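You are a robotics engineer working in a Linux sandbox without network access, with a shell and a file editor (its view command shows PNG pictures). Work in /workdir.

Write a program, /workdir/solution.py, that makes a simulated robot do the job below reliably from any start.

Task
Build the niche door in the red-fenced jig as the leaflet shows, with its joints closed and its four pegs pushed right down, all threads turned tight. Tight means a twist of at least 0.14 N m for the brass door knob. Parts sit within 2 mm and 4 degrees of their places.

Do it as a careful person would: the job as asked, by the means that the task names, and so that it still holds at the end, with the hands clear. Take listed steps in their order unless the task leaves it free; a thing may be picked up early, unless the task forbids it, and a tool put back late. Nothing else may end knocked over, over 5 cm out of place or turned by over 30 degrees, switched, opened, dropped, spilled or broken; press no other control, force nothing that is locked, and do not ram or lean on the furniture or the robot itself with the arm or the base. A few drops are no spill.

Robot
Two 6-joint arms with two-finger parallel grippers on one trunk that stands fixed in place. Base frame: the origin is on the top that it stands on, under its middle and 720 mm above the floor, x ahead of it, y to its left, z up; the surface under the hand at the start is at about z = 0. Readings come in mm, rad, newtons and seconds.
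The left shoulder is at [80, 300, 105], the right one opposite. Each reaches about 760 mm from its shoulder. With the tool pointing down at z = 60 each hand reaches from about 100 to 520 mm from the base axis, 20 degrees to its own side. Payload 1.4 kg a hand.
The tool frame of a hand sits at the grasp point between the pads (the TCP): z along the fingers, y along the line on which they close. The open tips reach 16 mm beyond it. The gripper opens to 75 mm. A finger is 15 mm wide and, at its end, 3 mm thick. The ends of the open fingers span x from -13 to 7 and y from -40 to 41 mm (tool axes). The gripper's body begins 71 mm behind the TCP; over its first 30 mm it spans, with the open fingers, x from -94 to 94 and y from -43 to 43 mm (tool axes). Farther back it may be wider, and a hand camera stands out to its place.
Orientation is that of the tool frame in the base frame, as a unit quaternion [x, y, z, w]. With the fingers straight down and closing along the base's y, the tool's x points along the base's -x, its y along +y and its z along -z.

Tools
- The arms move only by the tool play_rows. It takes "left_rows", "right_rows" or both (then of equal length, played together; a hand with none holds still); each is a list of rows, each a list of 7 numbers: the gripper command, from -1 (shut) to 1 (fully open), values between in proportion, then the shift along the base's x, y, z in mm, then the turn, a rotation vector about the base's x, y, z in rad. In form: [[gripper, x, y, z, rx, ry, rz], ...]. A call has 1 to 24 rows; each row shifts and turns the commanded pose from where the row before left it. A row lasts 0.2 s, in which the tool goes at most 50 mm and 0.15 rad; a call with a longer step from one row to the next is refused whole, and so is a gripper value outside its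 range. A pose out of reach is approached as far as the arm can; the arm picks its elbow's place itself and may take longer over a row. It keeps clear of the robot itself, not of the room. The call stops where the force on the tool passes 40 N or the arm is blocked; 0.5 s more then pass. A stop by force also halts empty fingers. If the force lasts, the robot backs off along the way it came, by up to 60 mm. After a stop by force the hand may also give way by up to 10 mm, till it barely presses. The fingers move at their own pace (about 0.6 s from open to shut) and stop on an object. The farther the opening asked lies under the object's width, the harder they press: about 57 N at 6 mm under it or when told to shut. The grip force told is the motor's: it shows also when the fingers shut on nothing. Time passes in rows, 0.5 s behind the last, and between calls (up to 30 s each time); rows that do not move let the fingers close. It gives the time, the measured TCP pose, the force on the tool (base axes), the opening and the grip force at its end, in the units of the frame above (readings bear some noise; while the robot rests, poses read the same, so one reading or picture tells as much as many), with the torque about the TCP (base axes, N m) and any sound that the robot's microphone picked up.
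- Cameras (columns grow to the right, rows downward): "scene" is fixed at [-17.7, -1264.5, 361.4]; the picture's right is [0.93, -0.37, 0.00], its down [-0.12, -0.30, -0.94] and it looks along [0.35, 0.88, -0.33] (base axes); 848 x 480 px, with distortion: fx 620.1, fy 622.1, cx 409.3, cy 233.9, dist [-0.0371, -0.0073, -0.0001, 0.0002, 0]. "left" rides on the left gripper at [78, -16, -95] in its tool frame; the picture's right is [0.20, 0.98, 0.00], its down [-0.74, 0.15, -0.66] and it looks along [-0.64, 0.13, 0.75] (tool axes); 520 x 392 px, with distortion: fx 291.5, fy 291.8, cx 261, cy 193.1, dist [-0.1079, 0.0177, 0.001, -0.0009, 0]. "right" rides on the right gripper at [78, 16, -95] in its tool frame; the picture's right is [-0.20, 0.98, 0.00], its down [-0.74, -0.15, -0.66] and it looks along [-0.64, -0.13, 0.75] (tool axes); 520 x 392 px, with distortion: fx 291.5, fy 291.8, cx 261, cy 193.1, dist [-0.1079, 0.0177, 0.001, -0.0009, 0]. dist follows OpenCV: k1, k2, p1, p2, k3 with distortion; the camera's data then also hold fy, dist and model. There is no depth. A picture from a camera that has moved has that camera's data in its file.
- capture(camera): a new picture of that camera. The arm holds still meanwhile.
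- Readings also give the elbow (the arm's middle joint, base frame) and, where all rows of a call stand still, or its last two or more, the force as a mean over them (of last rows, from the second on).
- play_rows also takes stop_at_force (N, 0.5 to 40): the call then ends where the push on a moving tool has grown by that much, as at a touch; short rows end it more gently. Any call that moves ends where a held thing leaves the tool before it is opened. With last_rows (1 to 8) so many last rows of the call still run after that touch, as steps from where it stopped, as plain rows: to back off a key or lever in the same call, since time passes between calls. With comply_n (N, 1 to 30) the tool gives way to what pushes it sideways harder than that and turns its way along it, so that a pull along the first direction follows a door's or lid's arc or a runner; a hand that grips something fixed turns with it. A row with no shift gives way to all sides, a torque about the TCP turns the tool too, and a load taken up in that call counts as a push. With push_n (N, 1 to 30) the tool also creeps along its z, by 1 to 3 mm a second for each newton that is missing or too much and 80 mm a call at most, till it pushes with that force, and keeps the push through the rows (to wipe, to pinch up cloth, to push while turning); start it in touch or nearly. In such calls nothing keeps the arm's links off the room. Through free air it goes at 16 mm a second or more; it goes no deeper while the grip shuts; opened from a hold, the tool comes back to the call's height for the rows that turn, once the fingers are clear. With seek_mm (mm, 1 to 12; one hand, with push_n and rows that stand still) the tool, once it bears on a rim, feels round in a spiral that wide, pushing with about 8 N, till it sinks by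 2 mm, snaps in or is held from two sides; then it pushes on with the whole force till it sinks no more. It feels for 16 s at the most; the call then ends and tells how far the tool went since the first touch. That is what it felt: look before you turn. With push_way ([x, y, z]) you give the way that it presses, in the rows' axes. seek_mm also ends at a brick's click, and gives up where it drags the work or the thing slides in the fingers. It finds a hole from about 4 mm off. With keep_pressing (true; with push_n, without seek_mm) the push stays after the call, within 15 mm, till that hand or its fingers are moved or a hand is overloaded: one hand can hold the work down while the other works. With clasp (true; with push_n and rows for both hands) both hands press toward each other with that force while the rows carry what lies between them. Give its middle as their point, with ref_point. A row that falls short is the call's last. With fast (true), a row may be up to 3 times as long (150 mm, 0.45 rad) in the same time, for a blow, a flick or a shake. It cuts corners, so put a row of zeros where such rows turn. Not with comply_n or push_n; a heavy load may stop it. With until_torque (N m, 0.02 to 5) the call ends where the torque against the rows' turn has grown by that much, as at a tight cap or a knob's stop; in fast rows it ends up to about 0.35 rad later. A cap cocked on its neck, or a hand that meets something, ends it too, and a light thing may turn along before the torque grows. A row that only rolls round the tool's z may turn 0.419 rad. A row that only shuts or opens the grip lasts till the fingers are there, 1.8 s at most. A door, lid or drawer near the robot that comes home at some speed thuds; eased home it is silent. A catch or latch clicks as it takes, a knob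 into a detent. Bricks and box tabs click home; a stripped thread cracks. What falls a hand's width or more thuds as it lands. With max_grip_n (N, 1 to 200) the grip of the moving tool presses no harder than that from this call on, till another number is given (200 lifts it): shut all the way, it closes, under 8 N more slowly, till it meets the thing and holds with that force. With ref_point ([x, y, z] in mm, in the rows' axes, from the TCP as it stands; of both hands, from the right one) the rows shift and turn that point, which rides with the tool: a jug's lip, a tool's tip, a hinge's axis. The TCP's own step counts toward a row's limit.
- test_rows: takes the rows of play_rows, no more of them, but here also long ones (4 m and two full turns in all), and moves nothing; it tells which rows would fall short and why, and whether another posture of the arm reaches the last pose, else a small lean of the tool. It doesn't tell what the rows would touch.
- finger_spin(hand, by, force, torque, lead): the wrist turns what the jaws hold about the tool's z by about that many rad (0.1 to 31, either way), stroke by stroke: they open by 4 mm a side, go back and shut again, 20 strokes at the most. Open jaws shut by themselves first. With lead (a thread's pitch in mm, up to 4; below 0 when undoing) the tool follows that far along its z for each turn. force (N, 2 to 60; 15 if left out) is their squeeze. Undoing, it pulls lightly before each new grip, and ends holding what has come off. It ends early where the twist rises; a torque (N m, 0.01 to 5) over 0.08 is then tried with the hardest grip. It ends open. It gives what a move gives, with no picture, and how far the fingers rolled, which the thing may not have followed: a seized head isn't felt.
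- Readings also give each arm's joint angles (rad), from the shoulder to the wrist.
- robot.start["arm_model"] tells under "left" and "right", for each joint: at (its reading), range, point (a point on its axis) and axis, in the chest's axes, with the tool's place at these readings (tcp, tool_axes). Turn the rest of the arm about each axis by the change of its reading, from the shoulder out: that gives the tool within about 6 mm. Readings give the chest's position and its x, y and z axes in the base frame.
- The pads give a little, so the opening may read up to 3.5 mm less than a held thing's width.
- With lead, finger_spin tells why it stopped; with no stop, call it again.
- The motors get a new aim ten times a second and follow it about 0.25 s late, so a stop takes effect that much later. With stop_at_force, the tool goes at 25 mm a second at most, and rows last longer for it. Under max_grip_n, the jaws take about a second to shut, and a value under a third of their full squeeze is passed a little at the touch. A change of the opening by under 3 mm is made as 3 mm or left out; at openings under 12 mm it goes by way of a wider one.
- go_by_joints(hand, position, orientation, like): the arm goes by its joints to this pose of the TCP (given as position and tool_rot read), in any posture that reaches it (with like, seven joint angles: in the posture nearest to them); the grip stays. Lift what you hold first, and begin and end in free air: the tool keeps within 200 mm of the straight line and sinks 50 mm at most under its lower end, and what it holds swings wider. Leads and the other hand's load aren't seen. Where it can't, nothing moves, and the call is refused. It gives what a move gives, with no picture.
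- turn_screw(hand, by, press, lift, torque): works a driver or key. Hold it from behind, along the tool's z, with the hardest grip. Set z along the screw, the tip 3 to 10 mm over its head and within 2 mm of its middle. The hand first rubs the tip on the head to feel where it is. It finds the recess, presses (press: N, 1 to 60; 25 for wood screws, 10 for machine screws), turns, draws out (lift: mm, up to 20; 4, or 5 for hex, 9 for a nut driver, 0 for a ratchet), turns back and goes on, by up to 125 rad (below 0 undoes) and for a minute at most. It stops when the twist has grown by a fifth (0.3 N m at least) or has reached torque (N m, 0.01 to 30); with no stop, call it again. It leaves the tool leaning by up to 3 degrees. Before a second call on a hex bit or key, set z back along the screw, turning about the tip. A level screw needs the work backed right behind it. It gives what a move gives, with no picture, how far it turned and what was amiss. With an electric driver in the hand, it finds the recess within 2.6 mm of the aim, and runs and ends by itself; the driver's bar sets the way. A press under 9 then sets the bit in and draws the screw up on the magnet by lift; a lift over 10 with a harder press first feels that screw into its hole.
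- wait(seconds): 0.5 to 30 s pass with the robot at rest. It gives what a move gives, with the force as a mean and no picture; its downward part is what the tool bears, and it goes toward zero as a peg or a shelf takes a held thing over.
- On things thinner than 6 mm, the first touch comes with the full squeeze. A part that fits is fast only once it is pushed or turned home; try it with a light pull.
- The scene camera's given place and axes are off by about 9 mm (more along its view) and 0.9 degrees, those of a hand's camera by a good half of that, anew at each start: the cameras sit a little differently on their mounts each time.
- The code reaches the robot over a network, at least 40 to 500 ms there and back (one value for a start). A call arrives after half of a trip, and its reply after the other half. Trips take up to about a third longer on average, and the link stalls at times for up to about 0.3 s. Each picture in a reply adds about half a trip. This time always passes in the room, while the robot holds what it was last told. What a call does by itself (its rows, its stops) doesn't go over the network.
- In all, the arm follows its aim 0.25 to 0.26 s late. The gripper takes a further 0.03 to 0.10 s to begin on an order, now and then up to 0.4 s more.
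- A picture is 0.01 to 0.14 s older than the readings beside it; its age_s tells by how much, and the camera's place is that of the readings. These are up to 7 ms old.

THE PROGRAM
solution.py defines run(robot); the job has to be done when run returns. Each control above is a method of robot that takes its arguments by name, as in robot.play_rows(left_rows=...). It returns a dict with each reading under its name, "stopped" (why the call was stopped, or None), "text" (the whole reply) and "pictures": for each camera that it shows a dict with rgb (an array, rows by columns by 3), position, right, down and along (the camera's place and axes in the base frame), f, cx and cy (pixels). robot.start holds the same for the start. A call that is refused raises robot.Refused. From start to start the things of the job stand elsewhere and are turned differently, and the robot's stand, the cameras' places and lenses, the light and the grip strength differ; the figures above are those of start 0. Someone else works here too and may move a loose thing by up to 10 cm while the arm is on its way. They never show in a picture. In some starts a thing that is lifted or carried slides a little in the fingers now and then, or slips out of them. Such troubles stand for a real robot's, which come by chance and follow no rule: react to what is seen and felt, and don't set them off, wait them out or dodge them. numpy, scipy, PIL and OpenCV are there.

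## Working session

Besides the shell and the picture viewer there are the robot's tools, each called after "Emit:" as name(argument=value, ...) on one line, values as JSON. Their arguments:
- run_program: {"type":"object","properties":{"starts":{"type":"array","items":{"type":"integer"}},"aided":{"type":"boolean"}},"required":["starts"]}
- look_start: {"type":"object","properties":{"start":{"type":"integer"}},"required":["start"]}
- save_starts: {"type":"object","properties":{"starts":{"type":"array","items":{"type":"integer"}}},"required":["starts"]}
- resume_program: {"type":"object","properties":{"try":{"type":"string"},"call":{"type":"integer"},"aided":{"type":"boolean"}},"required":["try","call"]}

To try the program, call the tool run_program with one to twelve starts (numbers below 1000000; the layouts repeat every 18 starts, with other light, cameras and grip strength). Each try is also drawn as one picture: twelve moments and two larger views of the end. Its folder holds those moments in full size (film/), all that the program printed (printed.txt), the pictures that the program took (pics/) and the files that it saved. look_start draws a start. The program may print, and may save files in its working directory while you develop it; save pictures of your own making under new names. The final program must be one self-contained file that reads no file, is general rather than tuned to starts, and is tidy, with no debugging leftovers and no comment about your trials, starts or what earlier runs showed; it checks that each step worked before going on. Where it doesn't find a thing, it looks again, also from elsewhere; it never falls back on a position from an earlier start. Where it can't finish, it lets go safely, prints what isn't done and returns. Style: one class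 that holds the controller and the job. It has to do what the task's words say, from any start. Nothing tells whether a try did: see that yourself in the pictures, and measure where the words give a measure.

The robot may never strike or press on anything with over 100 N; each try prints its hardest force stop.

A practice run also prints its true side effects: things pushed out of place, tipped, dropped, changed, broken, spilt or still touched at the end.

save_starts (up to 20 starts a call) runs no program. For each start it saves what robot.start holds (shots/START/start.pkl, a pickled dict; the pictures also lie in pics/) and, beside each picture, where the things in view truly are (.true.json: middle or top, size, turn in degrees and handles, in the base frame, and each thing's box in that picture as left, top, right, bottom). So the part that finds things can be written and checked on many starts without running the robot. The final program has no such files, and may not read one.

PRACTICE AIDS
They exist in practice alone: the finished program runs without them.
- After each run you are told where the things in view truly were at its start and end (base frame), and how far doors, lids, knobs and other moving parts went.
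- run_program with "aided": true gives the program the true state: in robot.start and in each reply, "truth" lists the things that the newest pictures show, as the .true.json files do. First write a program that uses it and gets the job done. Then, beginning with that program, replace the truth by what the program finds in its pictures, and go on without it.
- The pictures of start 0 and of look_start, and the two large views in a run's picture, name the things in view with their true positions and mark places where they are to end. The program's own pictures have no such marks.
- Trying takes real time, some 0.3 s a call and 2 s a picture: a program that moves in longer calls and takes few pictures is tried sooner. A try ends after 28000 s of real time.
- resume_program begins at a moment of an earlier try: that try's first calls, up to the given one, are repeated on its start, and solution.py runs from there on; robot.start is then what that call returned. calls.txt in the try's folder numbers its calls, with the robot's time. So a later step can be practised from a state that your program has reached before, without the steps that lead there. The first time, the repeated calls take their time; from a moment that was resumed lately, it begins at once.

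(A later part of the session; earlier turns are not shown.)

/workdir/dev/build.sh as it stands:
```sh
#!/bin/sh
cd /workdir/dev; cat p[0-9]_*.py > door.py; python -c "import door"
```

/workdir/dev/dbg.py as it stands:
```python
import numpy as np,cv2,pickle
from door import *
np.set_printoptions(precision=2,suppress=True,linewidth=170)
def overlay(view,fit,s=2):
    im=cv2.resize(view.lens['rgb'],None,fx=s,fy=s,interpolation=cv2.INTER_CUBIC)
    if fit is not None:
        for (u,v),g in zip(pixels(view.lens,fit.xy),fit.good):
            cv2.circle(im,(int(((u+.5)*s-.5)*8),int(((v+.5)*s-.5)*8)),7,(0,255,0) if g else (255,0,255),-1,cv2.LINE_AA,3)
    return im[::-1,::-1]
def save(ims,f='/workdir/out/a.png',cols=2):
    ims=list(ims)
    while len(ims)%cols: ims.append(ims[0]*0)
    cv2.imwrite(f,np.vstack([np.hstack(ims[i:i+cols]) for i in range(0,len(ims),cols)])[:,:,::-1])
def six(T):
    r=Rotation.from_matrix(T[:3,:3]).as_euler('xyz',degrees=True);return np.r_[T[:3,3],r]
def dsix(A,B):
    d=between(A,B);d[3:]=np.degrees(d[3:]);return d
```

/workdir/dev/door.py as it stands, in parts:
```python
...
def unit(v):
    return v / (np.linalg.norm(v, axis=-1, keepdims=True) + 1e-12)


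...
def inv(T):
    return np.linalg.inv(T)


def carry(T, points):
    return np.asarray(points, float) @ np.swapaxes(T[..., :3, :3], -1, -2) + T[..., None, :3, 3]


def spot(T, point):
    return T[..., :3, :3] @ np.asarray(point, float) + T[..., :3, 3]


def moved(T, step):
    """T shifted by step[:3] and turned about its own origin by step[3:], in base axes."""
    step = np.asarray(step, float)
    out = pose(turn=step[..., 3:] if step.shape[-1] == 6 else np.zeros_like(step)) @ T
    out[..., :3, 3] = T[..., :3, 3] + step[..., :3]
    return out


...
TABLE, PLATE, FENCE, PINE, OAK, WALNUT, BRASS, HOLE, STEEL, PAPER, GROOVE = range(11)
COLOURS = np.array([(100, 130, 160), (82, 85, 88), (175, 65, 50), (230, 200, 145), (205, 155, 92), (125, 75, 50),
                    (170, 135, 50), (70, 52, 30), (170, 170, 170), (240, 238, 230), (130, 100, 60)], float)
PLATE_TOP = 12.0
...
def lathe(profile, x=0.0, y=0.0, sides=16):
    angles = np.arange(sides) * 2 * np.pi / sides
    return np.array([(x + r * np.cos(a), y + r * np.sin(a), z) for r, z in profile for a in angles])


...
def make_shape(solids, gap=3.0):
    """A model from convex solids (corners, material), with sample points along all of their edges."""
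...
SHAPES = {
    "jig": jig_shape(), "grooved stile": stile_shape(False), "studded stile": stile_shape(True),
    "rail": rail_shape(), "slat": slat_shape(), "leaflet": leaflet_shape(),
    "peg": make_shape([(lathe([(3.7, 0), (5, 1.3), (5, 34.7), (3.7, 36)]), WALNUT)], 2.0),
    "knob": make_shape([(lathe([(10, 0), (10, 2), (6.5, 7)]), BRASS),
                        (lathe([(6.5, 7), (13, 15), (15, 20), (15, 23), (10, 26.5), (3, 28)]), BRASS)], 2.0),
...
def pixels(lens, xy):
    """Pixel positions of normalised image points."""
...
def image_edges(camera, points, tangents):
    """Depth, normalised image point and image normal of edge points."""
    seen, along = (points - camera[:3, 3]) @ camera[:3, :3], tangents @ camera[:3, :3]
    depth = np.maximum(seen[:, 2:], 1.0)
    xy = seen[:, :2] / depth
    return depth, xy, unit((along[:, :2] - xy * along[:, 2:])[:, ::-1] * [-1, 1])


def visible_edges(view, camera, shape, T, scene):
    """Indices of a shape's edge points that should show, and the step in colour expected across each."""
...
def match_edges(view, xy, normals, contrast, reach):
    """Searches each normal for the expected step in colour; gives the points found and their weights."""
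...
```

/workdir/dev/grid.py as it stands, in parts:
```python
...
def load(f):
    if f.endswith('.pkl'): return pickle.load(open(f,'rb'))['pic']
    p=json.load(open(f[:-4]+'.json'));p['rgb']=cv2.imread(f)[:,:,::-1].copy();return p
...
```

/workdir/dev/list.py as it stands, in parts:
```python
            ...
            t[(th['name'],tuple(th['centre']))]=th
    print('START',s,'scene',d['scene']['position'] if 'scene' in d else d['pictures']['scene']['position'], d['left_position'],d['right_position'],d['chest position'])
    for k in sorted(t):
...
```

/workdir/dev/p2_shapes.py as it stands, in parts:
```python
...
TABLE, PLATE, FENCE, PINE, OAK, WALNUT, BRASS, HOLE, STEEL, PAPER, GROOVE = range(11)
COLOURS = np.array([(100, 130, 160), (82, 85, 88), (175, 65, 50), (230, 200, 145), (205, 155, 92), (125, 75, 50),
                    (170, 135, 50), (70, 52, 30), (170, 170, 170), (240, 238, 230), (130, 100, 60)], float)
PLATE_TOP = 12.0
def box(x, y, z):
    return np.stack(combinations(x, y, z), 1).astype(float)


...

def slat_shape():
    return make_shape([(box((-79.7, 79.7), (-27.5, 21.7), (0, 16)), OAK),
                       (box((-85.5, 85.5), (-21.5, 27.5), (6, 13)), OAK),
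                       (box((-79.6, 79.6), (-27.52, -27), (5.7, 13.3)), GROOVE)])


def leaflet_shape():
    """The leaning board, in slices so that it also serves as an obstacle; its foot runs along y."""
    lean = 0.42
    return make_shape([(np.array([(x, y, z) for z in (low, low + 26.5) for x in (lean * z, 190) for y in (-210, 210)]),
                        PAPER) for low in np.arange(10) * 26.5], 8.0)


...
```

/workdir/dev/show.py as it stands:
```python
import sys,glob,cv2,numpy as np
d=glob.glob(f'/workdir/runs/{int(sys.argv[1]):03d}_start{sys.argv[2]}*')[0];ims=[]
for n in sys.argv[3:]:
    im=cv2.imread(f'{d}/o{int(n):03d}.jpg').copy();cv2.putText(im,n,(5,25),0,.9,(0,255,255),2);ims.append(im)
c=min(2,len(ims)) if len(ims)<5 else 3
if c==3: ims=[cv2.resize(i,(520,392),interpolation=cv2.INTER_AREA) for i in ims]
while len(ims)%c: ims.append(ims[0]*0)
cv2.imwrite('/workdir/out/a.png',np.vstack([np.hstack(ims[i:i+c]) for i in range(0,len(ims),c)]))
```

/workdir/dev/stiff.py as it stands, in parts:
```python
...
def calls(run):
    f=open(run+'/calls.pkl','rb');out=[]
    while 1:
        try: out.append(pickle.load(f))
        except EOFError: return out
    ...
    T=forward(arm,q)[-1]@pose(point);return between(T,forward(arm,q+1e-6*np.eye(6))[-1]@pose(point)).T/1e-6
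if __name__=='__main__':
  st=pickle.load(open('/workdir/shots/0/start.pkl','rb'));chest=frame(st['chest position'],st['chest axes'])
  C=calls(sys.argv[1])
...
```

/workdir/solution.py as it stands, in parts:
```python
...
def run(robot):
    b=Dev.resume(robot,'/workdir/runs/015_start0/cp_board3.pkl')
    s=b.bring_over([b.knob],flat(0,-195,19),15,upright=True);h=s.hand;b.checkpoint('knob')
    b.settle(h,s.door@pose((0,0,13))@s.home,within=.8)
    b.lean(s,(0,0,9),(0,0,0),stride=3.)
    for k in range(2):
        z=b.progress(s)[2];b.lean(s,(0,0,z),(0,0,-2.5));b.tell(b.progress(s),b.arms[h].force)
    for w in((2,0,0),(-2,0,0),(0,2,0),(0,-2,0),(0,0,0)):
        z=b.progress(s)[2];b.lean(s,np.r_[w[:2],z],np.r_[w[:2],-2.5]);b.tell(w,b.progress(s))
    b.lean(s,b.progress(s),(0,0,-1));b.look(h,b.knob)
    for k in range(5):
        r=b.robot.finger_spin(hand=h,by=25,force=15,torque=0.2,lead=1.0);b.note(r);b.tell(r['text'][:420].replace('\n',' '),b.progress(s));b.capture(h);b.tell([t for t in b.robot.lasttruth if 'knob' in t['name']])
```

```bash
cd /workdir/dev; python - <<'E'
from stiff import *
for n,name,k,r in calls('../runs/018_start0'):
    if name=='finger_spin':
        print(n,r['clock'],{a:b for a,b in r.items() if not a.startswith(('left','right','chest','text','clock'))},r['right_position'],r['right_ft_force'],r['right_torque'],r['right_grip_width'],r['right_joint angles'][-1]);print('   ',r['text'][r['text'].find('chest axes'):][:600].replace('\n',' | '))
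E
grep -v "^#.*finger_spin\|^clock\|^left_\|^right_" ../runs/018_start0/log.txt | sed 's/  */ /g' | cut -c1-150 | grep -v "^#.* [rl] n" | head -60
```

```text
324 554.1 {'stopped': None, 'fingers rolled': 9.25, 'strokes': 4} [335.8, -363.2, 48.6] [-0.3, 0.7, 0.0] [0.05, 0.03, -0.01] 75.0 1.518
    chest axes: [[1.0, 0.0, 0.0], [0.0, 1.0, 0.0], [0.0, 0.0, 1.0]] | fingers rolled: 9.25 | strokes: 4
326 618.9 {'stopped': None, 'fingers rolled': 9.599, 'strokes': 4} [336.1, -361.0, 44.5] [1.1, 1.8, 0.1] [0.01, 0.02, 0.03] 75.0 1.798
    chest axes: [[1.0, 0.0, 0.0], [0.0, 1.0, 0.0], [0.0, 0.0, 1.0]] | fingers rolled: 9.599 | strokes: 4
328 685.8 {'stopped': None, 'fingers rolled': 6.109, 'strokes': 3} [336.3, -363.9, 44.8] [0.6, 0.8, 0.3] [-0.03, -0.02, 0.01] 75.0 1.543
    chest axes: [[1.0, 0.0, 0.0], [0.0, 1.0, 0.0], [0.0, 0.0, 1.0]] | fingers rolled: 6.109 | strokes: 3
330 768.7 {'stopped': None, 'fingers rolled': 5.044, 'strokes': 4} [336.4, -357.8, 46.8] [-0.4, -0.4, -0.2] [-0.02, 0.01, 0.0] 75.0 0.349
    chest axes: [[1.0, 0.0, 0.0], [0.0, 1.0, 0.0], [0.0, 0.0, 1.0]] | fingers rolled: 5.044 | strokes: 4
332 783.5 {'stopped': 'the twist at the wrist rose to the torque asked for', 'fingers rolled': 0.017, 'strokes': 2} [335.6, -363.9, 44.7] [0.2, -0.2, 0.6] [0.0, -0.03, 0.03] 72.2 0.197
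    chest axes: [[1.0, 0.0, 0.0], [0.0, 1.0, 0.0], [0.0, 0.0, 1.0]] | fingers rolled: 0.017 | strokes: 2 | stopped: the twist at the wrist rose to the torque asked for
plan knob [ 553.38 -567.04 -93.01] right cost 5.8 goal None rest [ 350. -425. 12. 0.] take [ -1.23 -4.61 25.79 0. -32. 75. ] 0.1 s
 weak [('knob', 56, 0.38)]
#256 look r dtool [0. 0. 0. 0. 0. 0.] NOFIT
search knob
plan knob [ 555. -568. -93.] right cost 5.8 goal None rest [ 350. -425. 12. 0.] take [ -1.23 -4.61 25.79 0. -32. 75. ] 0.1 s
#258 look r dtool [ 0.16 -0.02 -0.13 -0. -0. 0.01] [('knob', 49, 0.65)]
 weak [('knob', 50, 0.2)]
#262 look r dtool [0. 0. 0. 0. 0. 0.] NOFIT
plan knob [ 551.83 -566.51 -18.1 ] right cost 5.8 goal None rest [ 350. -425. 12. 0.] take [ -4.77 0. 25.79 0. -32. 0. ] 0.1 s
#265 look r dtool [-0.03 0.02 -0.25 0. 0.02 0. ] [('knob', 57, 0.63)]
 weak [('knob', 47, 0.3)]
#269 look r dtool [0. 0. 0. 0. 0. 0.] NOFIT
plan knob [ 552.57 -566.49 -18.17] right cost 5.8 goal None rest [ 350. -425. 12. 0.] take [ -4.77 0. 25.79 0. -32. 0. ] 0.1 s
#272 look r dtool [ 0.01 -0.01 -0.08 0. 0. 0. ] [('knob', 57, 0.7)]
#274 look r dtool [-0.12 0.11 -0.45 0. 0.01 0. ] [('knob', 50, 0.64)]
#282 look r dtool [ 0.51 -1.11 0.03 -0.18 -0.12 -0.15] [('jig', 44, 1.0), ('stud', 206, 0.92), ('knob', 34, 0.5), ('rail', 66, 0.88), ('slat', 11, 0.9
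 weak [('knob', 56, 0.48)]
#290 look r dtool [ 0.18 -0.55 -0.02 -0.04 -0.01 -0.09] [('jig', 64, 0.98), ('stud', 185, 0.89), ('rail', 70, 0.9), ('slat', 13, 0.92), ('slat', 15, 1
plan knob [ 351.59 -425.55 -0.14] right cost 0.8 goal 16 rest None take [ 0. 0. 24.8 0. -0. -120. ] 0.0 s
#292 look r dtool [-0.18 0.34 0.03 -0.03 0.01 0.15] [('jig', 67, 0.88), ('stud', 145, 0.97), ('knob', 29, 0.62), ('rail', 30, 1.0), ('slat', 116, 0.83
 weak [('knob', 37, 0.43)]
#295 look r dtool [-0.03 0.75 -0.27 -0.08 0. 0.08] [('jig', 49, 0.84), ('stud', 157, 0.91), ('slat', 76, 0.51)]
plan knob [ 354.38 -425.34 -120.12] right cost 0.8 goal 16 rest None take [-0. 0. 24.8 0. -0. 0. ] 0.0 s
#298 look r dtool [-0.39 -0.57 -0. -0.02 0.06 -0.11] [('jig', 67, 0.82), ('stud', 145, 0.97), ('knob', 31, 0.58), ('rail', 27, 1.0), ('slat', 114, 0.7
#302 look r dtool [-0.32 -0.59 0.01 -0.06 -0.05 -0.09] [('jig', 50, 0.82), ('stud', 160, 0.92), ('knob', 37, 0.51), ('slat', 77, 0.52)]
held [0. 0. 0. 0. 0. 0.]
 weak [('knob', 28, 0.32)]
#307 look r dtool [-0.12 -0.69 -0.53 -0.15 0.04 -0.14] [('jig', 65, 0.97), ('stud', 166, 0.9), ('rail', 53, 0.96), ('slat', 21, 0.95), ('slat', 17, 1.
hold [0. 0. 0. 0. 0. 0.]
 weak [('knob', 31, 0.26)]
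#311 look r dtool [ 0. 0.49 -0.02 -0.03 0.05 0.12] [('jig', 48, 1.0), ('stud', 174, 0.92), ('rail', 59, 1.0), ('slat', 17, 1.0), ('slat', 17, 0.94), (
 weak [('knob', 31, 0.26)]
#312 look r dtool [ 0. 0.04 0.01 -0.01 0.01 0.02] [('jig', 48, 1.0), ('stud', 172, 0.94), ('rail', 59, 1.0), ('slat', 17, 1.0), ('slat', 17, 0.94), ('
hover [-0.1 0.6 15. 0.1 -0.1 0.2]
checkpoint knob call 312
 lean [0 0 9] [0 0 0] 0.0 [ 0.8 0.1 11. -0.2 -0.5 -0.2]
 lean [ 0. 0. 11.] [ 0. 0. -2.5] 0.0 [-1.6 0.1 8.8 0.1 0.4 -0.1]
[-1.58 0.07 8.82] [ 0.4 -0.2 -0.6]
 lean [0. 0. 8.8] [ 0. 0. -2.5] 0.0 [-1.4 0.3 8.6 0. 0.3 -0.1]
[-1.38 0.28 8.64] [ 0.3 -0.7 0.9]
 lean [2. 0. 8.6] [ 2. 0. -2.5] 0.0 [ 0.6 0.1 5.3 0.1 0.4 -0.1]
(2, 0, 0) [0.56 0.12 5.33]
 lean [-2. 0. 5.3] [-2. 0. -2.5] 0.0 [-4.1 -0.1 5.7 -0.2 0.7 -0.4]
(-2, 0, 0) [-4.11 -0.09 5.73]
 lean [0. 2. 5.7] [ 0. 2. -2.5] 0.0 [-2.1 1.8 5.4 -0. 0.5 -0.3]
(0, 2, 0) [-2.11 1.76 5.4 ]
 lean [ 0. -2. 5.4] [ 0. -2. -2.5] 0.0 [-1.8 -3.7 5.4 -0.5 0.5 -0.1]
(0, -2, 0) [-1.83 -3.65 5.38]
 lean [0. 0. 5.4] [ 0. 0. -2.5] 0.0 [-1.3 -1.4 5.4 -0.2 0.4 0.1]
(0, 0, 0) [-1.34 -1.42 5.43]
 lean [-1.3 -1.4 5.4] [ 0 0 -1] 0.0 [-1.4 -1.5 5.6 0. 0.4 -0. ]
 weak [('studded stile', 146, 0.45), ('knob', 31, 0.13)]
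 weak [('studded stile', 146, 0.42)]
#323 look r dtool [ 0.18 0.05 0.22 -0.08 -0.06 -0.1 ] [('jig', 45, 0.98), ('rail', 68, 1.0), ('slat', 12, 1.0), ('slat', 70, 1.0)]
[{'name': 'brass door knob', 'centre': [338.0, -366.0, 50.0], 'size': [30.0, 30.0, 28.0], 'yaw': 118.0, 'tilt': 0, 'foot_top_z': [36.0, 64.0]}]
[{'name': 'brass door knob', 'centre': [338.0, -368.0, 48.0], 'size': [30.0, 30.0, 28.0], 'yaw': -66.0, 'tilt': 0, 'foot_top_z': [34.0, 62.0]}]
[{'name': 'brass door knob', 'centre': [338.0, -365.0, 47.0], 'size': [30.0, 30.0, 28.0], 'yaw': -52.0, 'tilt': 0, 'foot_top_z': [33.0, 61.0]}]
[{'name': 'brass door knob', 'centre': [340.0, -364.0, 46.0], 'size': [30.0, 30.0, 28.0], 'yaw': -17.0, 'tilt': 0, 'foot_top_z': [32.0, 60.0]}]
[{'name': 'brass door knob', 'centre': [338.0, -367.0, 46.0], 'size': [30.0, 30.0, 28.0], 'yaw': -18.0, 'tilt': 0, 'foot_top_z': [32.0, 60.0]}]
```

```bash
cd /workdir/dev; cat > /tmp/k.py <<'E'
import sys,glob
sys.path.insert(0,'/workdir/dev')
from dbg import *
ims=[]
for n in(256,262,274,282,290,292,302,307,312,323,325,333):
    hand,lens,rd=pickle.load(open(f'/workdir/runs/018_start0/v{n}.pkl','rb'))
    im=lens['rgb'][::-1,::-1];ims.append(cv2.resize(im[100:280,130:310],None,fx=1.8,fy=1.8,interpolation=cv2.INTER_CUBIC))
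save(ims,cols=4)
E
python /tmp/k.py
```

```text
(no output)
```

View /workdir/out/a.png

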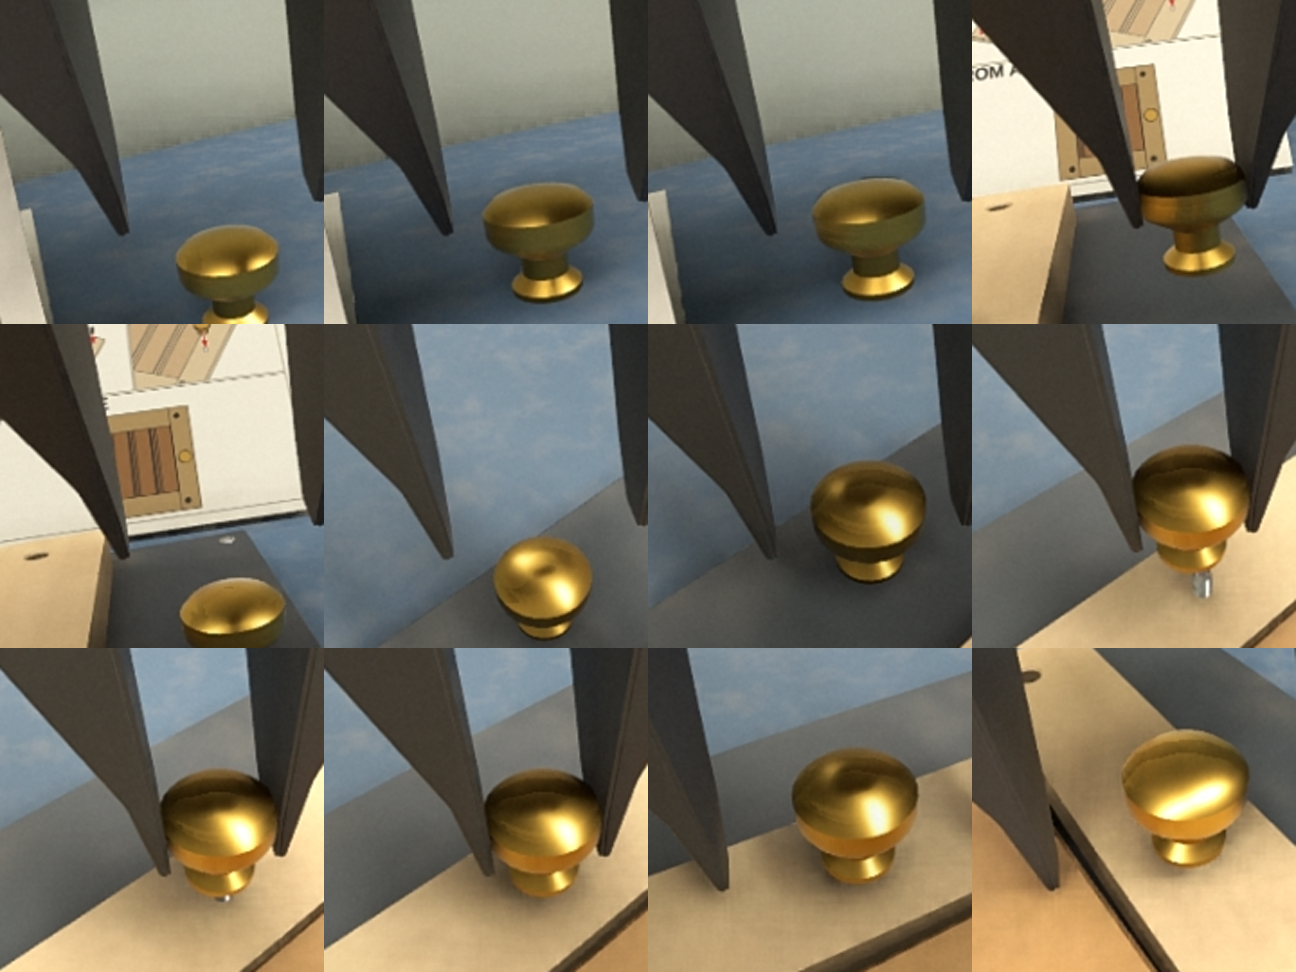

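```bash
cd /workdir/dev; cat > /tmp/k.py <<'E'
import sys,glob
sys.path.insert(0,'/workdir/dev')
from dbg import *
from scipy.optimize import least_squares
V=[]
for n,z in((258,0),(265,0),(272,0),(274,0),(292,12),(298,12),(302,12)):
    hand,lens,rd=pickle.load(open(f'/workdir/runs/018_start0/v{n}.pkl','rb'));P,K,S,_,_=pickle.load(open(f'/workdir/runs/018_start0/f{n}.pkl','rb'))
    T=P[1+K.index('knob')];c=spot(inv(P[0]),spot(T,(0,0,14)));u,v=pixels(lens,c[:2]/c[2]).astype(int)
    im=cv2.resize(lens['rgb'][v-45:v+45,u-45:u+45],None,fx=4,fy=4,interpolation=cv2.INTER_CUBIC).astype(float)
    m=((im[...,0]-im[...,2])/(im.sum(2)+30)>0.06).astype(np.uint8);_,l=cv2.connectedComponents(m);m=(l==l[180,180]).astype(np.uint8)
    V.append((lens,P[0],T,u,v,m,im))
def prof(p): return [[(p[0],0),(p[0],p[1]),(p[2],p[3])],[(p[2],p[3]),(p[2],p[4])],[(p[2],p[4]),(15,p[5]),(15,p[6]),(12,p[7]),(7,p[8]),(2,28)]]
def draw(p,k,d):
    lens,C,T,u,v,m,im=V[k];out=np.zeros((360,360),np.uint8)
    for pr in prof(p):
        c=carry(inv(C)@moved(T,d),lathe(pr,sides=48));uv=(pixels(lens,c[:,:2]/c[:,2:])-[u-45,v-45]+.5)*4-.5
        cv2.fillConvexPoly(out,cv2.convexHull((uv*16).astype(np.int32)),255,cv2.LINE_AA,4)
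    return out/255
g=lambda a:cv2.GaussianBlur(a.astype(np.float32),(0,0),4)[::3,::3].ravel()
M=[g(v[5]) for v in V]
p0=np.r_[10,1.5,6,4.5,12,17,23,25.5,27.3]
def res(x): return np.concatenate([g(draw(x[:9],k,x[9+3*k:12+3*k]))-M[k] for k in range(len(V))]+[x[11::3]*.5,(x[:9]-p0)*.2])
x=np.r_[p0,np.zeros(3*len(V))]
for it in range(8):
    r=res(x);J=np.array([(res(x+.2*e)-res(x-.2*e))/.4 for e in np.eye(len(x))]).T;w=1/np.maximum(np.abs(r)/.2,1)**.5;x-=np.linalg.lstsq(J*w[:,None],r*w,rcond=None)[0]
print(x[:9],x[9:].reshape(-1,3));ims=[]
for k in(0,3,4,6):
    im=V[k][6].clip(0,255).astype(np.uint8).copy();cv2.drawContours(im,cv2.findContours((draw(x[:9],k,x[9+3*k:12+3*k])>.5).astype(np.uint8),0,1)[0],-1,(255,0,255),1);ims.append(im[::-1,::-1])
for run,n,sl in((15,79,0),(15,82,0),(15,121,0),(15,207,0)):
    fs=sorted(glob.glob(f'/workdir/runs/0{run}_start0/v*.pkl'),key=lambda f:abs(int(f[-7:-4])-n))[0];hand,lens,rd=pickle.load(open(fs,'rb'));print(fs)
    ims.append(cv2.resize(lens['rgb'][::-1,::-1][170:350,140:320],None,fx=2,fy=2,interpolation=cv2.INTER_CUBIC))
save(ims,cols=4)
E
python /tmp/k.py
```

```text
[10.3   1.1   6.18  4.96  8.86 17.72 24.17 26.65 28.21] [[ 3.43 -1.61 -2.46]
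 [ 3.86 -1.72 -2.5 ]
 [ 4.17 -1.98 -2.87]
 [ 4.55 -2.03 -1.98]
 [ 0.03 -0.11  0.71]
 [-0.43  0.    0.52]
 [-0.56 -0.4  -0.29]]
/workdir/runs/015_start0/v079.pkl
/workdir/runs/015_start0/v082.pkl
/workdir/runs/015_start0/v121.pkl
/workdir/runs/015_start0/v207.pkl
```

View /workdir/out/a.png

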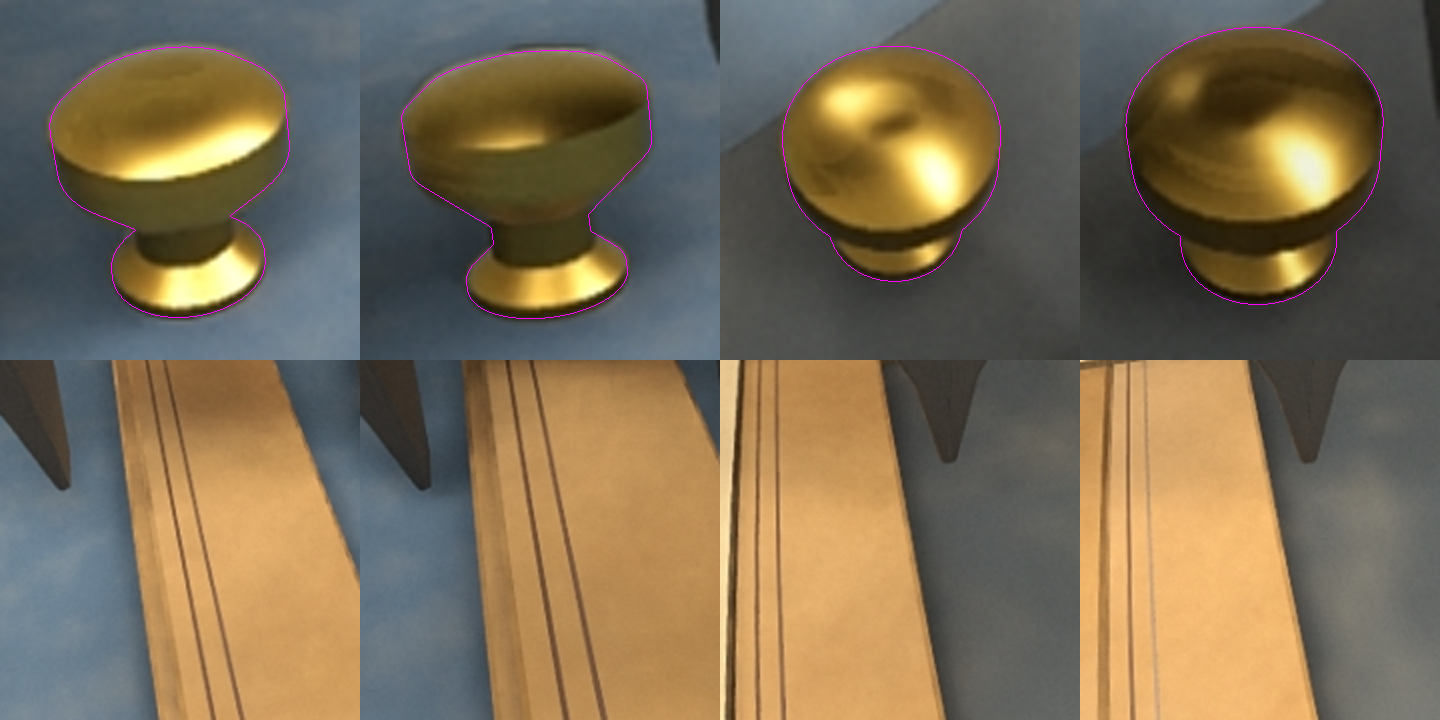

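```bash
cd /workdir/dev; python - <<'E'
p='p2_shapes.py';s=open(p).read()
a=s.index('    "knob": make_shape');b=s.index('}\n',a)
s=s[:a]+'''    "knob": make_shape([(lathe([(10, 0), (10, 1.2), (6, 5)], sides=24), BRASS), (lathe([(6, 4), (6, 10)]), BRASS),
                        (lathe([(6, 9), (15, 17.7), (15, 24), (12, 26.3), (7, 27.6), (2, 28)], sides=24), BRASS)], 2.0),
'''+s[b:]
s=s.replace("(170, 135, 50)","(125, 92, 25)")
open(p,'w').write(s)
E
./build.sh; cat > edgestat.py <<'E'
"""per-edge statistics of a shape over saved fits: python edgestat.py kind runs..."""
import sys,glob
from dbg import *
import door
def views(runs):
    for r in runs:
        for f in sorted(glob.glob(f'/workdir/runs/{r}*/f[0-9]*.pkl')):
            P,K,S,free,rest=pickle.load(open(f,'rb'));hand,lens,rd=pickle.load(open(f.replace('/f','/v'),'rb'))
            yield f,Record(hand=hand,lens=lens,image=lens['rgb'].astype(np.float32),free=free.astype(np.float32)),P,K,S,rest
if __name__=='__main__':
  kind=sys.argv[1];sh=SHAPES[kind];D={};bad=[]
  for f,v,P,K,S,rest in views(sys.argv[2:]):
    allb=list(zip(K,P[1:]))+rest;scene=[(SHAPES[k],T) for k,T in allb]
    for i,(k,T) in enumerate(allb):
        if k!=kind: continue
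        idx,con=visible_edges(v,P[0],sh,T,scene)
        if len(idx)<20: continue
        pts=carry(T,sh.points[idx]);depth,xy,nrm=image_edges(P[0],pts,sh.tangents[idx]@T[:3,:3].T)
        tg,w=match_edges(v,xy,nrm,con,np.full(len(idx),4.));miss=((tg-xy)*nrm).sum(1)
        cam=spot(inv(T),P[0][:3,3]);good=(w>0)&(np.abs(miss)*v.lens['f']<1.2)
        if good.mean()<.45 and len(idx)>100: bad.append((f,v,xy,good))
        if i>=len(K): continue
        for j,n in enumerate(idx):
            p=sh.points[n];t=np.abs(sh.tangents[n]).argmax();key=('xyz'[t],)+tuple(np.round(np.delete(np.r_[abs(p[0]),p[1:]],t),1))
            ray=unit(p-cam);out=np.cross(ray,sh.tangents[n]);out*=np.sign(out@(sh.face_a[n]+sh.face_b[n]))
            d3=(np.r_[nrm[j],0]@P[0][:3,:3].T@T[:3,:3])@out
            D.setdefault(key,[]).append((good[j],w[j]>0,miss[j]*depth[j,0]*d3))
  for k in sorted(D):
    a=np.array(D[k],float)
    if len(a)>60: print(k[0],np.array(k[1:]),len(a),'good %.2f found %.2f out %.2f sd %.2f'%(a[:,0].mean(),a[:,1].mean(),np.median(a[a[:,1]>0,2]),np.std(a[a[:,1]>0,2])))
  print(len(bad));bad=bad[::max(1,len(bad)//4)][:4]
  if bad: save([overlay(v,Record(xy=xy,good=g),1.4) for f,v,xy,g in bad]);print([b[0][14:] for b in bad])
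E
python edgestat.py slat 015 016
```

```text
x [-27.5   0. ] 236 good 0.67 found 0.81 out 0.02 sd 0.47
x [-27.5   5.7] 242 good 0.43 found 0.70 out -0.04 sd 1.51
x [-27.5  13.3] 450 good 0.88 found 0.99 out 0.04 sd 0.32
x [-27.5  16. ] 2102 good 0.92 found 0.99 out -0.03 sd 0.37
x [21.7 16. ] 1031 good 0.87 found 1.00 out -0.03 sd 0.43
x [27.5  6. ] 85 good 0.26 found 0.47 out -0.57 sd 0.55
x [27.5 13. ] 842 good 0.94 found 0.98 out -0.06 sd 0.16
y [79.7 16. ] 840 good 0.96 found 0.99 out -0.00 sd 0.26
y [85.5 13. ] 250 good 0.81 found 0.93 out 0.06 sd 0.57
z [ 79.7 -27.5] 69 good 0.51 found 0.86 out 0.01 sd 0.75
6
['015_start0/f082.pkl', '015_start0/f155.pkl', '015_start0/f184.pkl', '015_start0/f197.pkl']
```

View /workdir/out/a.png

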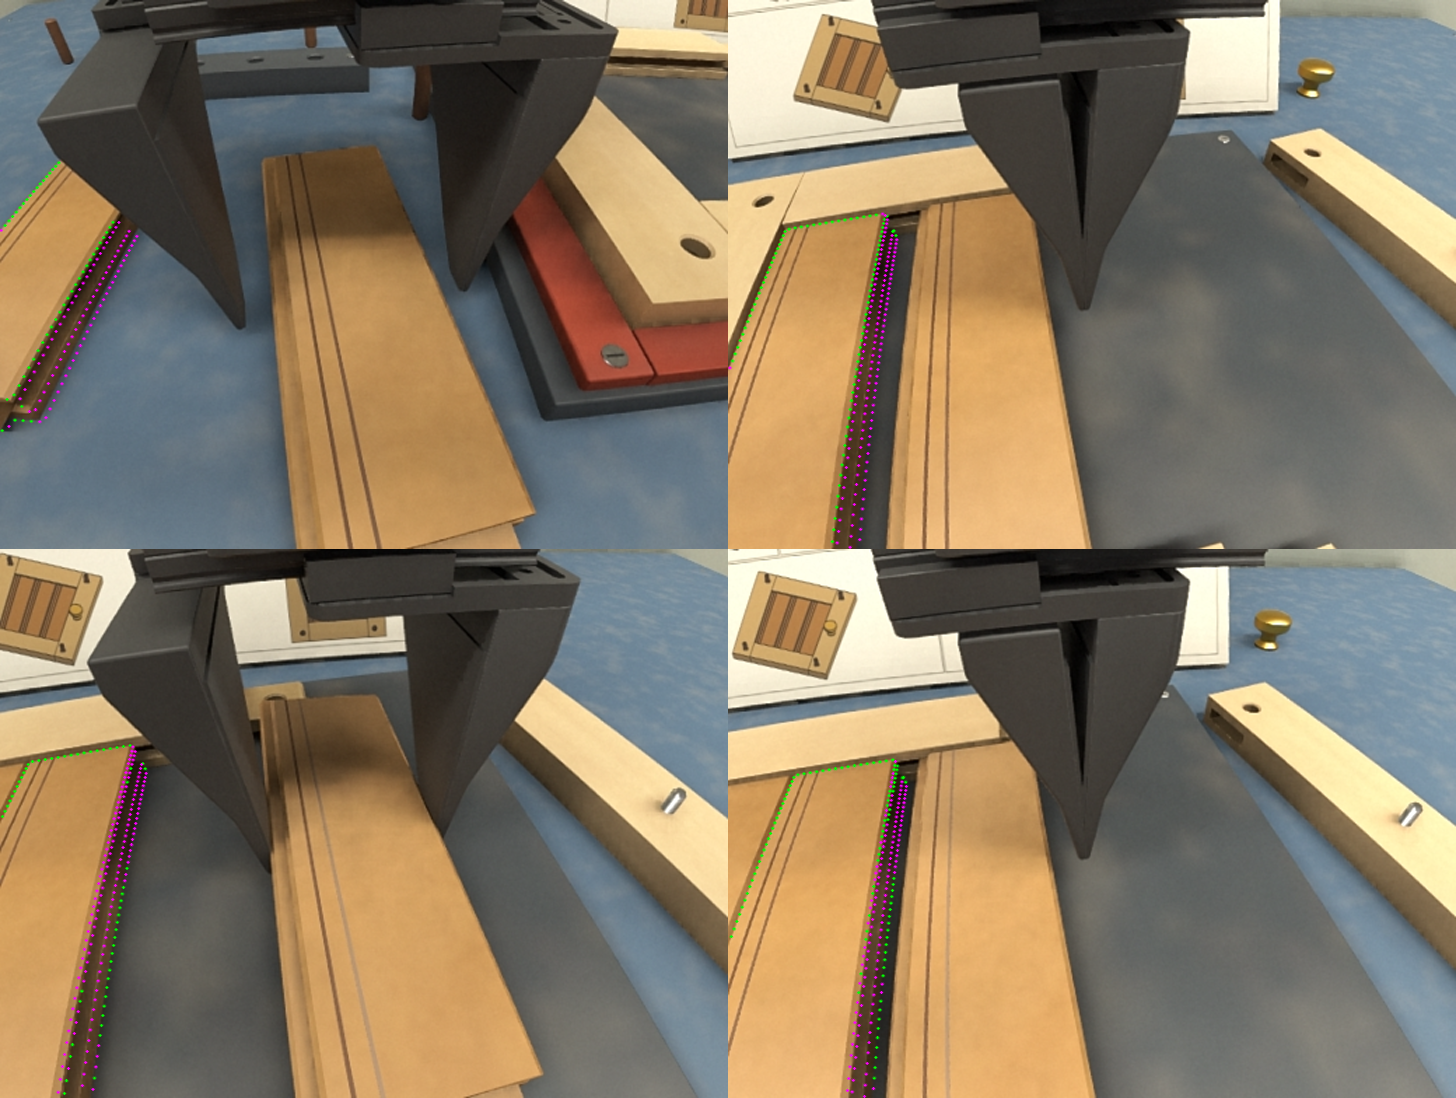

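```bash
cd /workdir/dev; for k in rail "grooved stile" "studded stile" jig; do echo $k; python edgestat.py "$k" 013 015 016 018 | awk '{print}' | cut -c1-90; done
```

```text
rail
x [-22.5   0. ] 112 good 0.93 found 0.99 out -0.11 sd 0.45
x [-22.5  19. ] 3090 good 0.97 found 0.99 out -0.00 sd 0.29
x [-16.6  13. ] 337 good 0.98 found 0.98 out 0.07 sd 0.14
x [-5.9 13. ] 66 good 0.88 found 1.00 out -0.17 sd 0.65
x [ 3.9 13. ] 64 good 0.95 found 1.00 out -0.18 sd 0.52
x [14.6  6. ] 136 good 0.72 found 0.96 out 0.01 sd 1.71
x [14.6 13. ] 337 good 0.98 found 0.99 out 0.03 sd 0.22
x [22.5  0. ] 350 good 0.89 found 0.96 out -0.42 sd 0.28
x [22.5  5.7] 418 good 0.42 found 0.93 out -0.85 sd 0.81
x [22.5 13.3] 402 good 0.95 found 0.99 out 0.02 sd 0.46
x [22.5 19. ] 3244 good 0.99 found 0.99 out -0.03 sd 0.15
y [75.2 19. ] 661 good 0.96 found 0.98 out 0.01 sd 0.31
y [96.2 13. ] 69 good 0.96 found 1.00 out -0.23 sd 0.38
y [107.  13.] 335 good 0.86 found 0.99 out -0.08 sd 0.31
z [ 75.2 -22.5] 109 good 0.94 found 0.97 out -0.03 sd 0.15
z [75.2 22.5] 95 good 0.57 found 0.83 out -0.08 sd 1.42
0
grooved stile
x [-22.5  19. ] 1909 good 0.99 found 0.99 out 0.02 sd 0.08
x [ 1.7 19. ] 86 good 0.71 found 0.93 out -0.37 sd 0.36
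x [ 3. 19.] 84 good 0.79 found 1.00 out -0.15 sd 0.44
x [11.3 19. ] 79 good 0.86 found 0.99 out -0.12 sd 0.40
x [22.5  0. ] 392 good 0.90 found 0.95 out -0.09 sd 0.36
x [22.5  5.7] 374 good 0.66 found 0.75 out -0.22 sd 0.89
x [22.5 13.3] 502 good 0.95 found 0.99 out -0.06 sd 0.23
x [22.5 19. ] 1764 good 0.96 found 0.99 out 0.05 sd 0.20
y [98.2 19. ] 88 good 0.80 found 1.00 out -0.10 sd 0.30
y [107.8  19. ] 76 good 0.70 found 1.00 out -0.30 sd 0.59
y [125.  19.] 632 good 0.98 found 0.99 out 0.02 sd 0.20
1
['013_start0/f106.pkl']
studded stile
x [-22.5   0. ] 301 good 0.78 found 0.78 out 0.02 sd 0.07
x [-22.5  19. ] 2699 good 0.98 found 0.99 out 0.03 sd 0.17
x [ 1.7 19. ] 113 good 0.86 found 1.00 out -0.38 sd 0.37
x [ 3. 19.] 113 good 0.88 found 1.00 out -0.25 sd 0.34
x [11.3 19. ] 124 good 0.96 found 0.99 out -0.18 sd 0.28
x [22.  13.3] 110 good 0.82 found 1.00 out -0.04 sd 1.79
x [22.5  0. ] 980 good 0.99 found 0.99 out -0.08 sd 0.14
x [22.5  5.7] 180 good 0.83 found 0.99 out -0.31 sd 0.88
x [22.5 13.3] 289 good 0.90 found 1.00 out 0.06 sd 1.25
x [22.5 19. ] 2727 good 0.99 found 0.99 out -0.02 sd 0.13
y [ 2.7 19. ] 66 good 0.53 found 0.74 out -0.18 sd 0.55
y [ 2.7 30. ] 122 good 0.39 found 0.93 out -0.38 sd 0.79
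y [98.2 19. ] 111 good 0.94 found 0.97 out -0.09 sd 0.19
y [107.8  19. ] 111 good 0.91 found 1.00 out -0.30 sd 0.43
y [125.  19.] 905 good 0.96 found 0.98 out 0.04 sd 0.25
z [125.   22.5] 134 good 1.00 found 1.00 out -0.15 sd 0.19
1
['018_start0/f323.pkl']
jig
x [-286.4    0. ] 177 good 0.88 found 0.93 out -0.12 sd 0.38
x [-286.4   12. ] 2349 good 0.80 found 0.87 out 0.02 sd 0.87
x [-157.4   18.6] 62 good 0.97 found 1.00 out 0.15 sd 0.34
x [22.8 18.6] 304 good 0.45 found 0.50 out -0.11 sd 1.07
x [44. 12.] 648 good 0.79 found 0.87 out -0.38 sd 0.25
x [44.  18.6] 1371 good 0.98 found 0.99 out -0.00 sd 0.15
x [51.7  0. ] 607 good 0.83 found 0.85 out -0.09 sd 0.21
x [51.7 12. ] 1283 good 0.85 found 0.99 out 0.10 sd 0.42
x [87.3  0. ] 132 good 0.98 found 0.99 out -0.17 sd 0.22
x [87.3 17.7] 210 good 0.94 found 0.95 out -0.05 sd 0.20
x [278.8  17.7] 91 good 1.00 found 1.00 out -0.06 sd 0.19
y [82.  0.] 430 good 0.97 found 0.97 out -0.01 sd 0.10
y [82.  17.7] 706 good 0.97 found 0.97 out 0.01 sd 0.10
y [118.   0.] 188 good 0.05 found 0.42 out 2.69 sd 0.93
y [118.   17.7] 839 good 0.77 found 0.95 out 0.08 sd 0.50
y [126.1  12. ] 198 good 0.95 found 1.00 out -0.32 sd 0.37
y [126.1  18.6] 658 good 0.84 found 0.97 out 0.16 sd 0.53
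y [141.9  12. ] 205 good 0.95 found 1.00 out -0.21 sd 0.17
y [141.9  18.6] 1035 good 0.98 found 0.99 out -0.01 sd 0.16
y [144.5   0. ] 547 good 1.00 found 1.00 out -0.00 sd 0.14
y [144.5  12. ] 1599 good 0.94 found 0.99 out -0.03 sd 0.30
z [82.  87.3] 65 good 0.98 found 0.98 out -0.06 sd 0.17
0
```

```bash
cd /workdir/dev; python - <<'E'
p='p2_shapes.py';s=open(p).read()
a=s.index('def slat_shape');b=s.index('def leaflet_shape')
s=s[:a]+'''def slat_shape():
    body = np.vstack([box((-79.7, 79.7), (-27.5, 21.7), (0, 15)), box((-79.7, 79.7), (-26.6, 21.7), (16,))])
    beads = [(box((-79, 79), (y - 0.55, y + 0.55), (15.5, 16.02)), WALNUT) for y in (8, 14.5)]
    return make_shape([(body, OAK), (box((-85.5, 85.5), (-21.5, 27.5), (6, 13)), OAK),
                       (box((-79.6, 79.6), (-27.52, -27), (0, 13.3)), GROOVE)] + beads)


'''+s[b:]
s=s.replace("(130, 100, 60)], float)","(120, 88, 50)], float)")
open(p,'w').write(s)
E
./build.sh; python edgestat.py slat 015 016; python show.py 15 0 4 6 11 13
```

```text
x [-27.5   0. ] 510 good 0.40 found 0.71 out 0.38 sd 0.69
x [-27.5  13.3] 554 good 0.84 found 0.99 out 0.04 sd 0.41
x [-27.5  15. ] 1282 good 0.93 found 0.99 out 0.16 sd 0.20
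x [-26.6  16. ] 144 good 0.97 found 0.98 out 0.28 sd 0.23
x [ 7.4 15.5] 160 good 0.74 found 0.92 out 0.05 sd 0.49
x [ 7.4 16. ] 2133 good 0.21 found 0.95 out -1.11 sd 0.60
x [ 8.6 15.5] 714 good 0.02 found 0.93 out 1.03 sd 0.26
x [ 8.6 16. ] 2139 good 0.21 found 0.95 out 1.17 sd 0.58
x [14.  15.5] 269 good 0.58 found 1.00 out 0.30 sd 0.58
x [14. 16.] 2071 good 0.26 found 0.99 out -0.78 sd 0.63
x [15.  15.5] 591 good 0.17 found 1.00 out 0.68 sd 0.22
x [15. 16.] 2057 good 0.24 found 0.99 out 0.79 sd 0.57
x [21.7 16. ] 1029 good 0.83 found 0.99 out -0.04 sd 0.51
x [27.5  6. ] 85 good 0.26 found 0.47 out -0.57 sd 0.55
x [27.5 13. ] 842 good 0.94 found 0.98 out -0.06 sd 0.16
y [79.7 16. ] 796 good 0.96 found 0.99 out 0.00 sd 0.23
y [85.5 13. ] 257 good 0.83 found 0.94 out 0.05 sd 0.56
z [ 79.7 -27.5] 65 good 0.48 found 0.83 out 0.00 sd 0.70
49
['015_start0/f079.pkl', '015_start0/f138.pkl', '015_start0/f197.pkl', '016_start0/f274.pkl']
```

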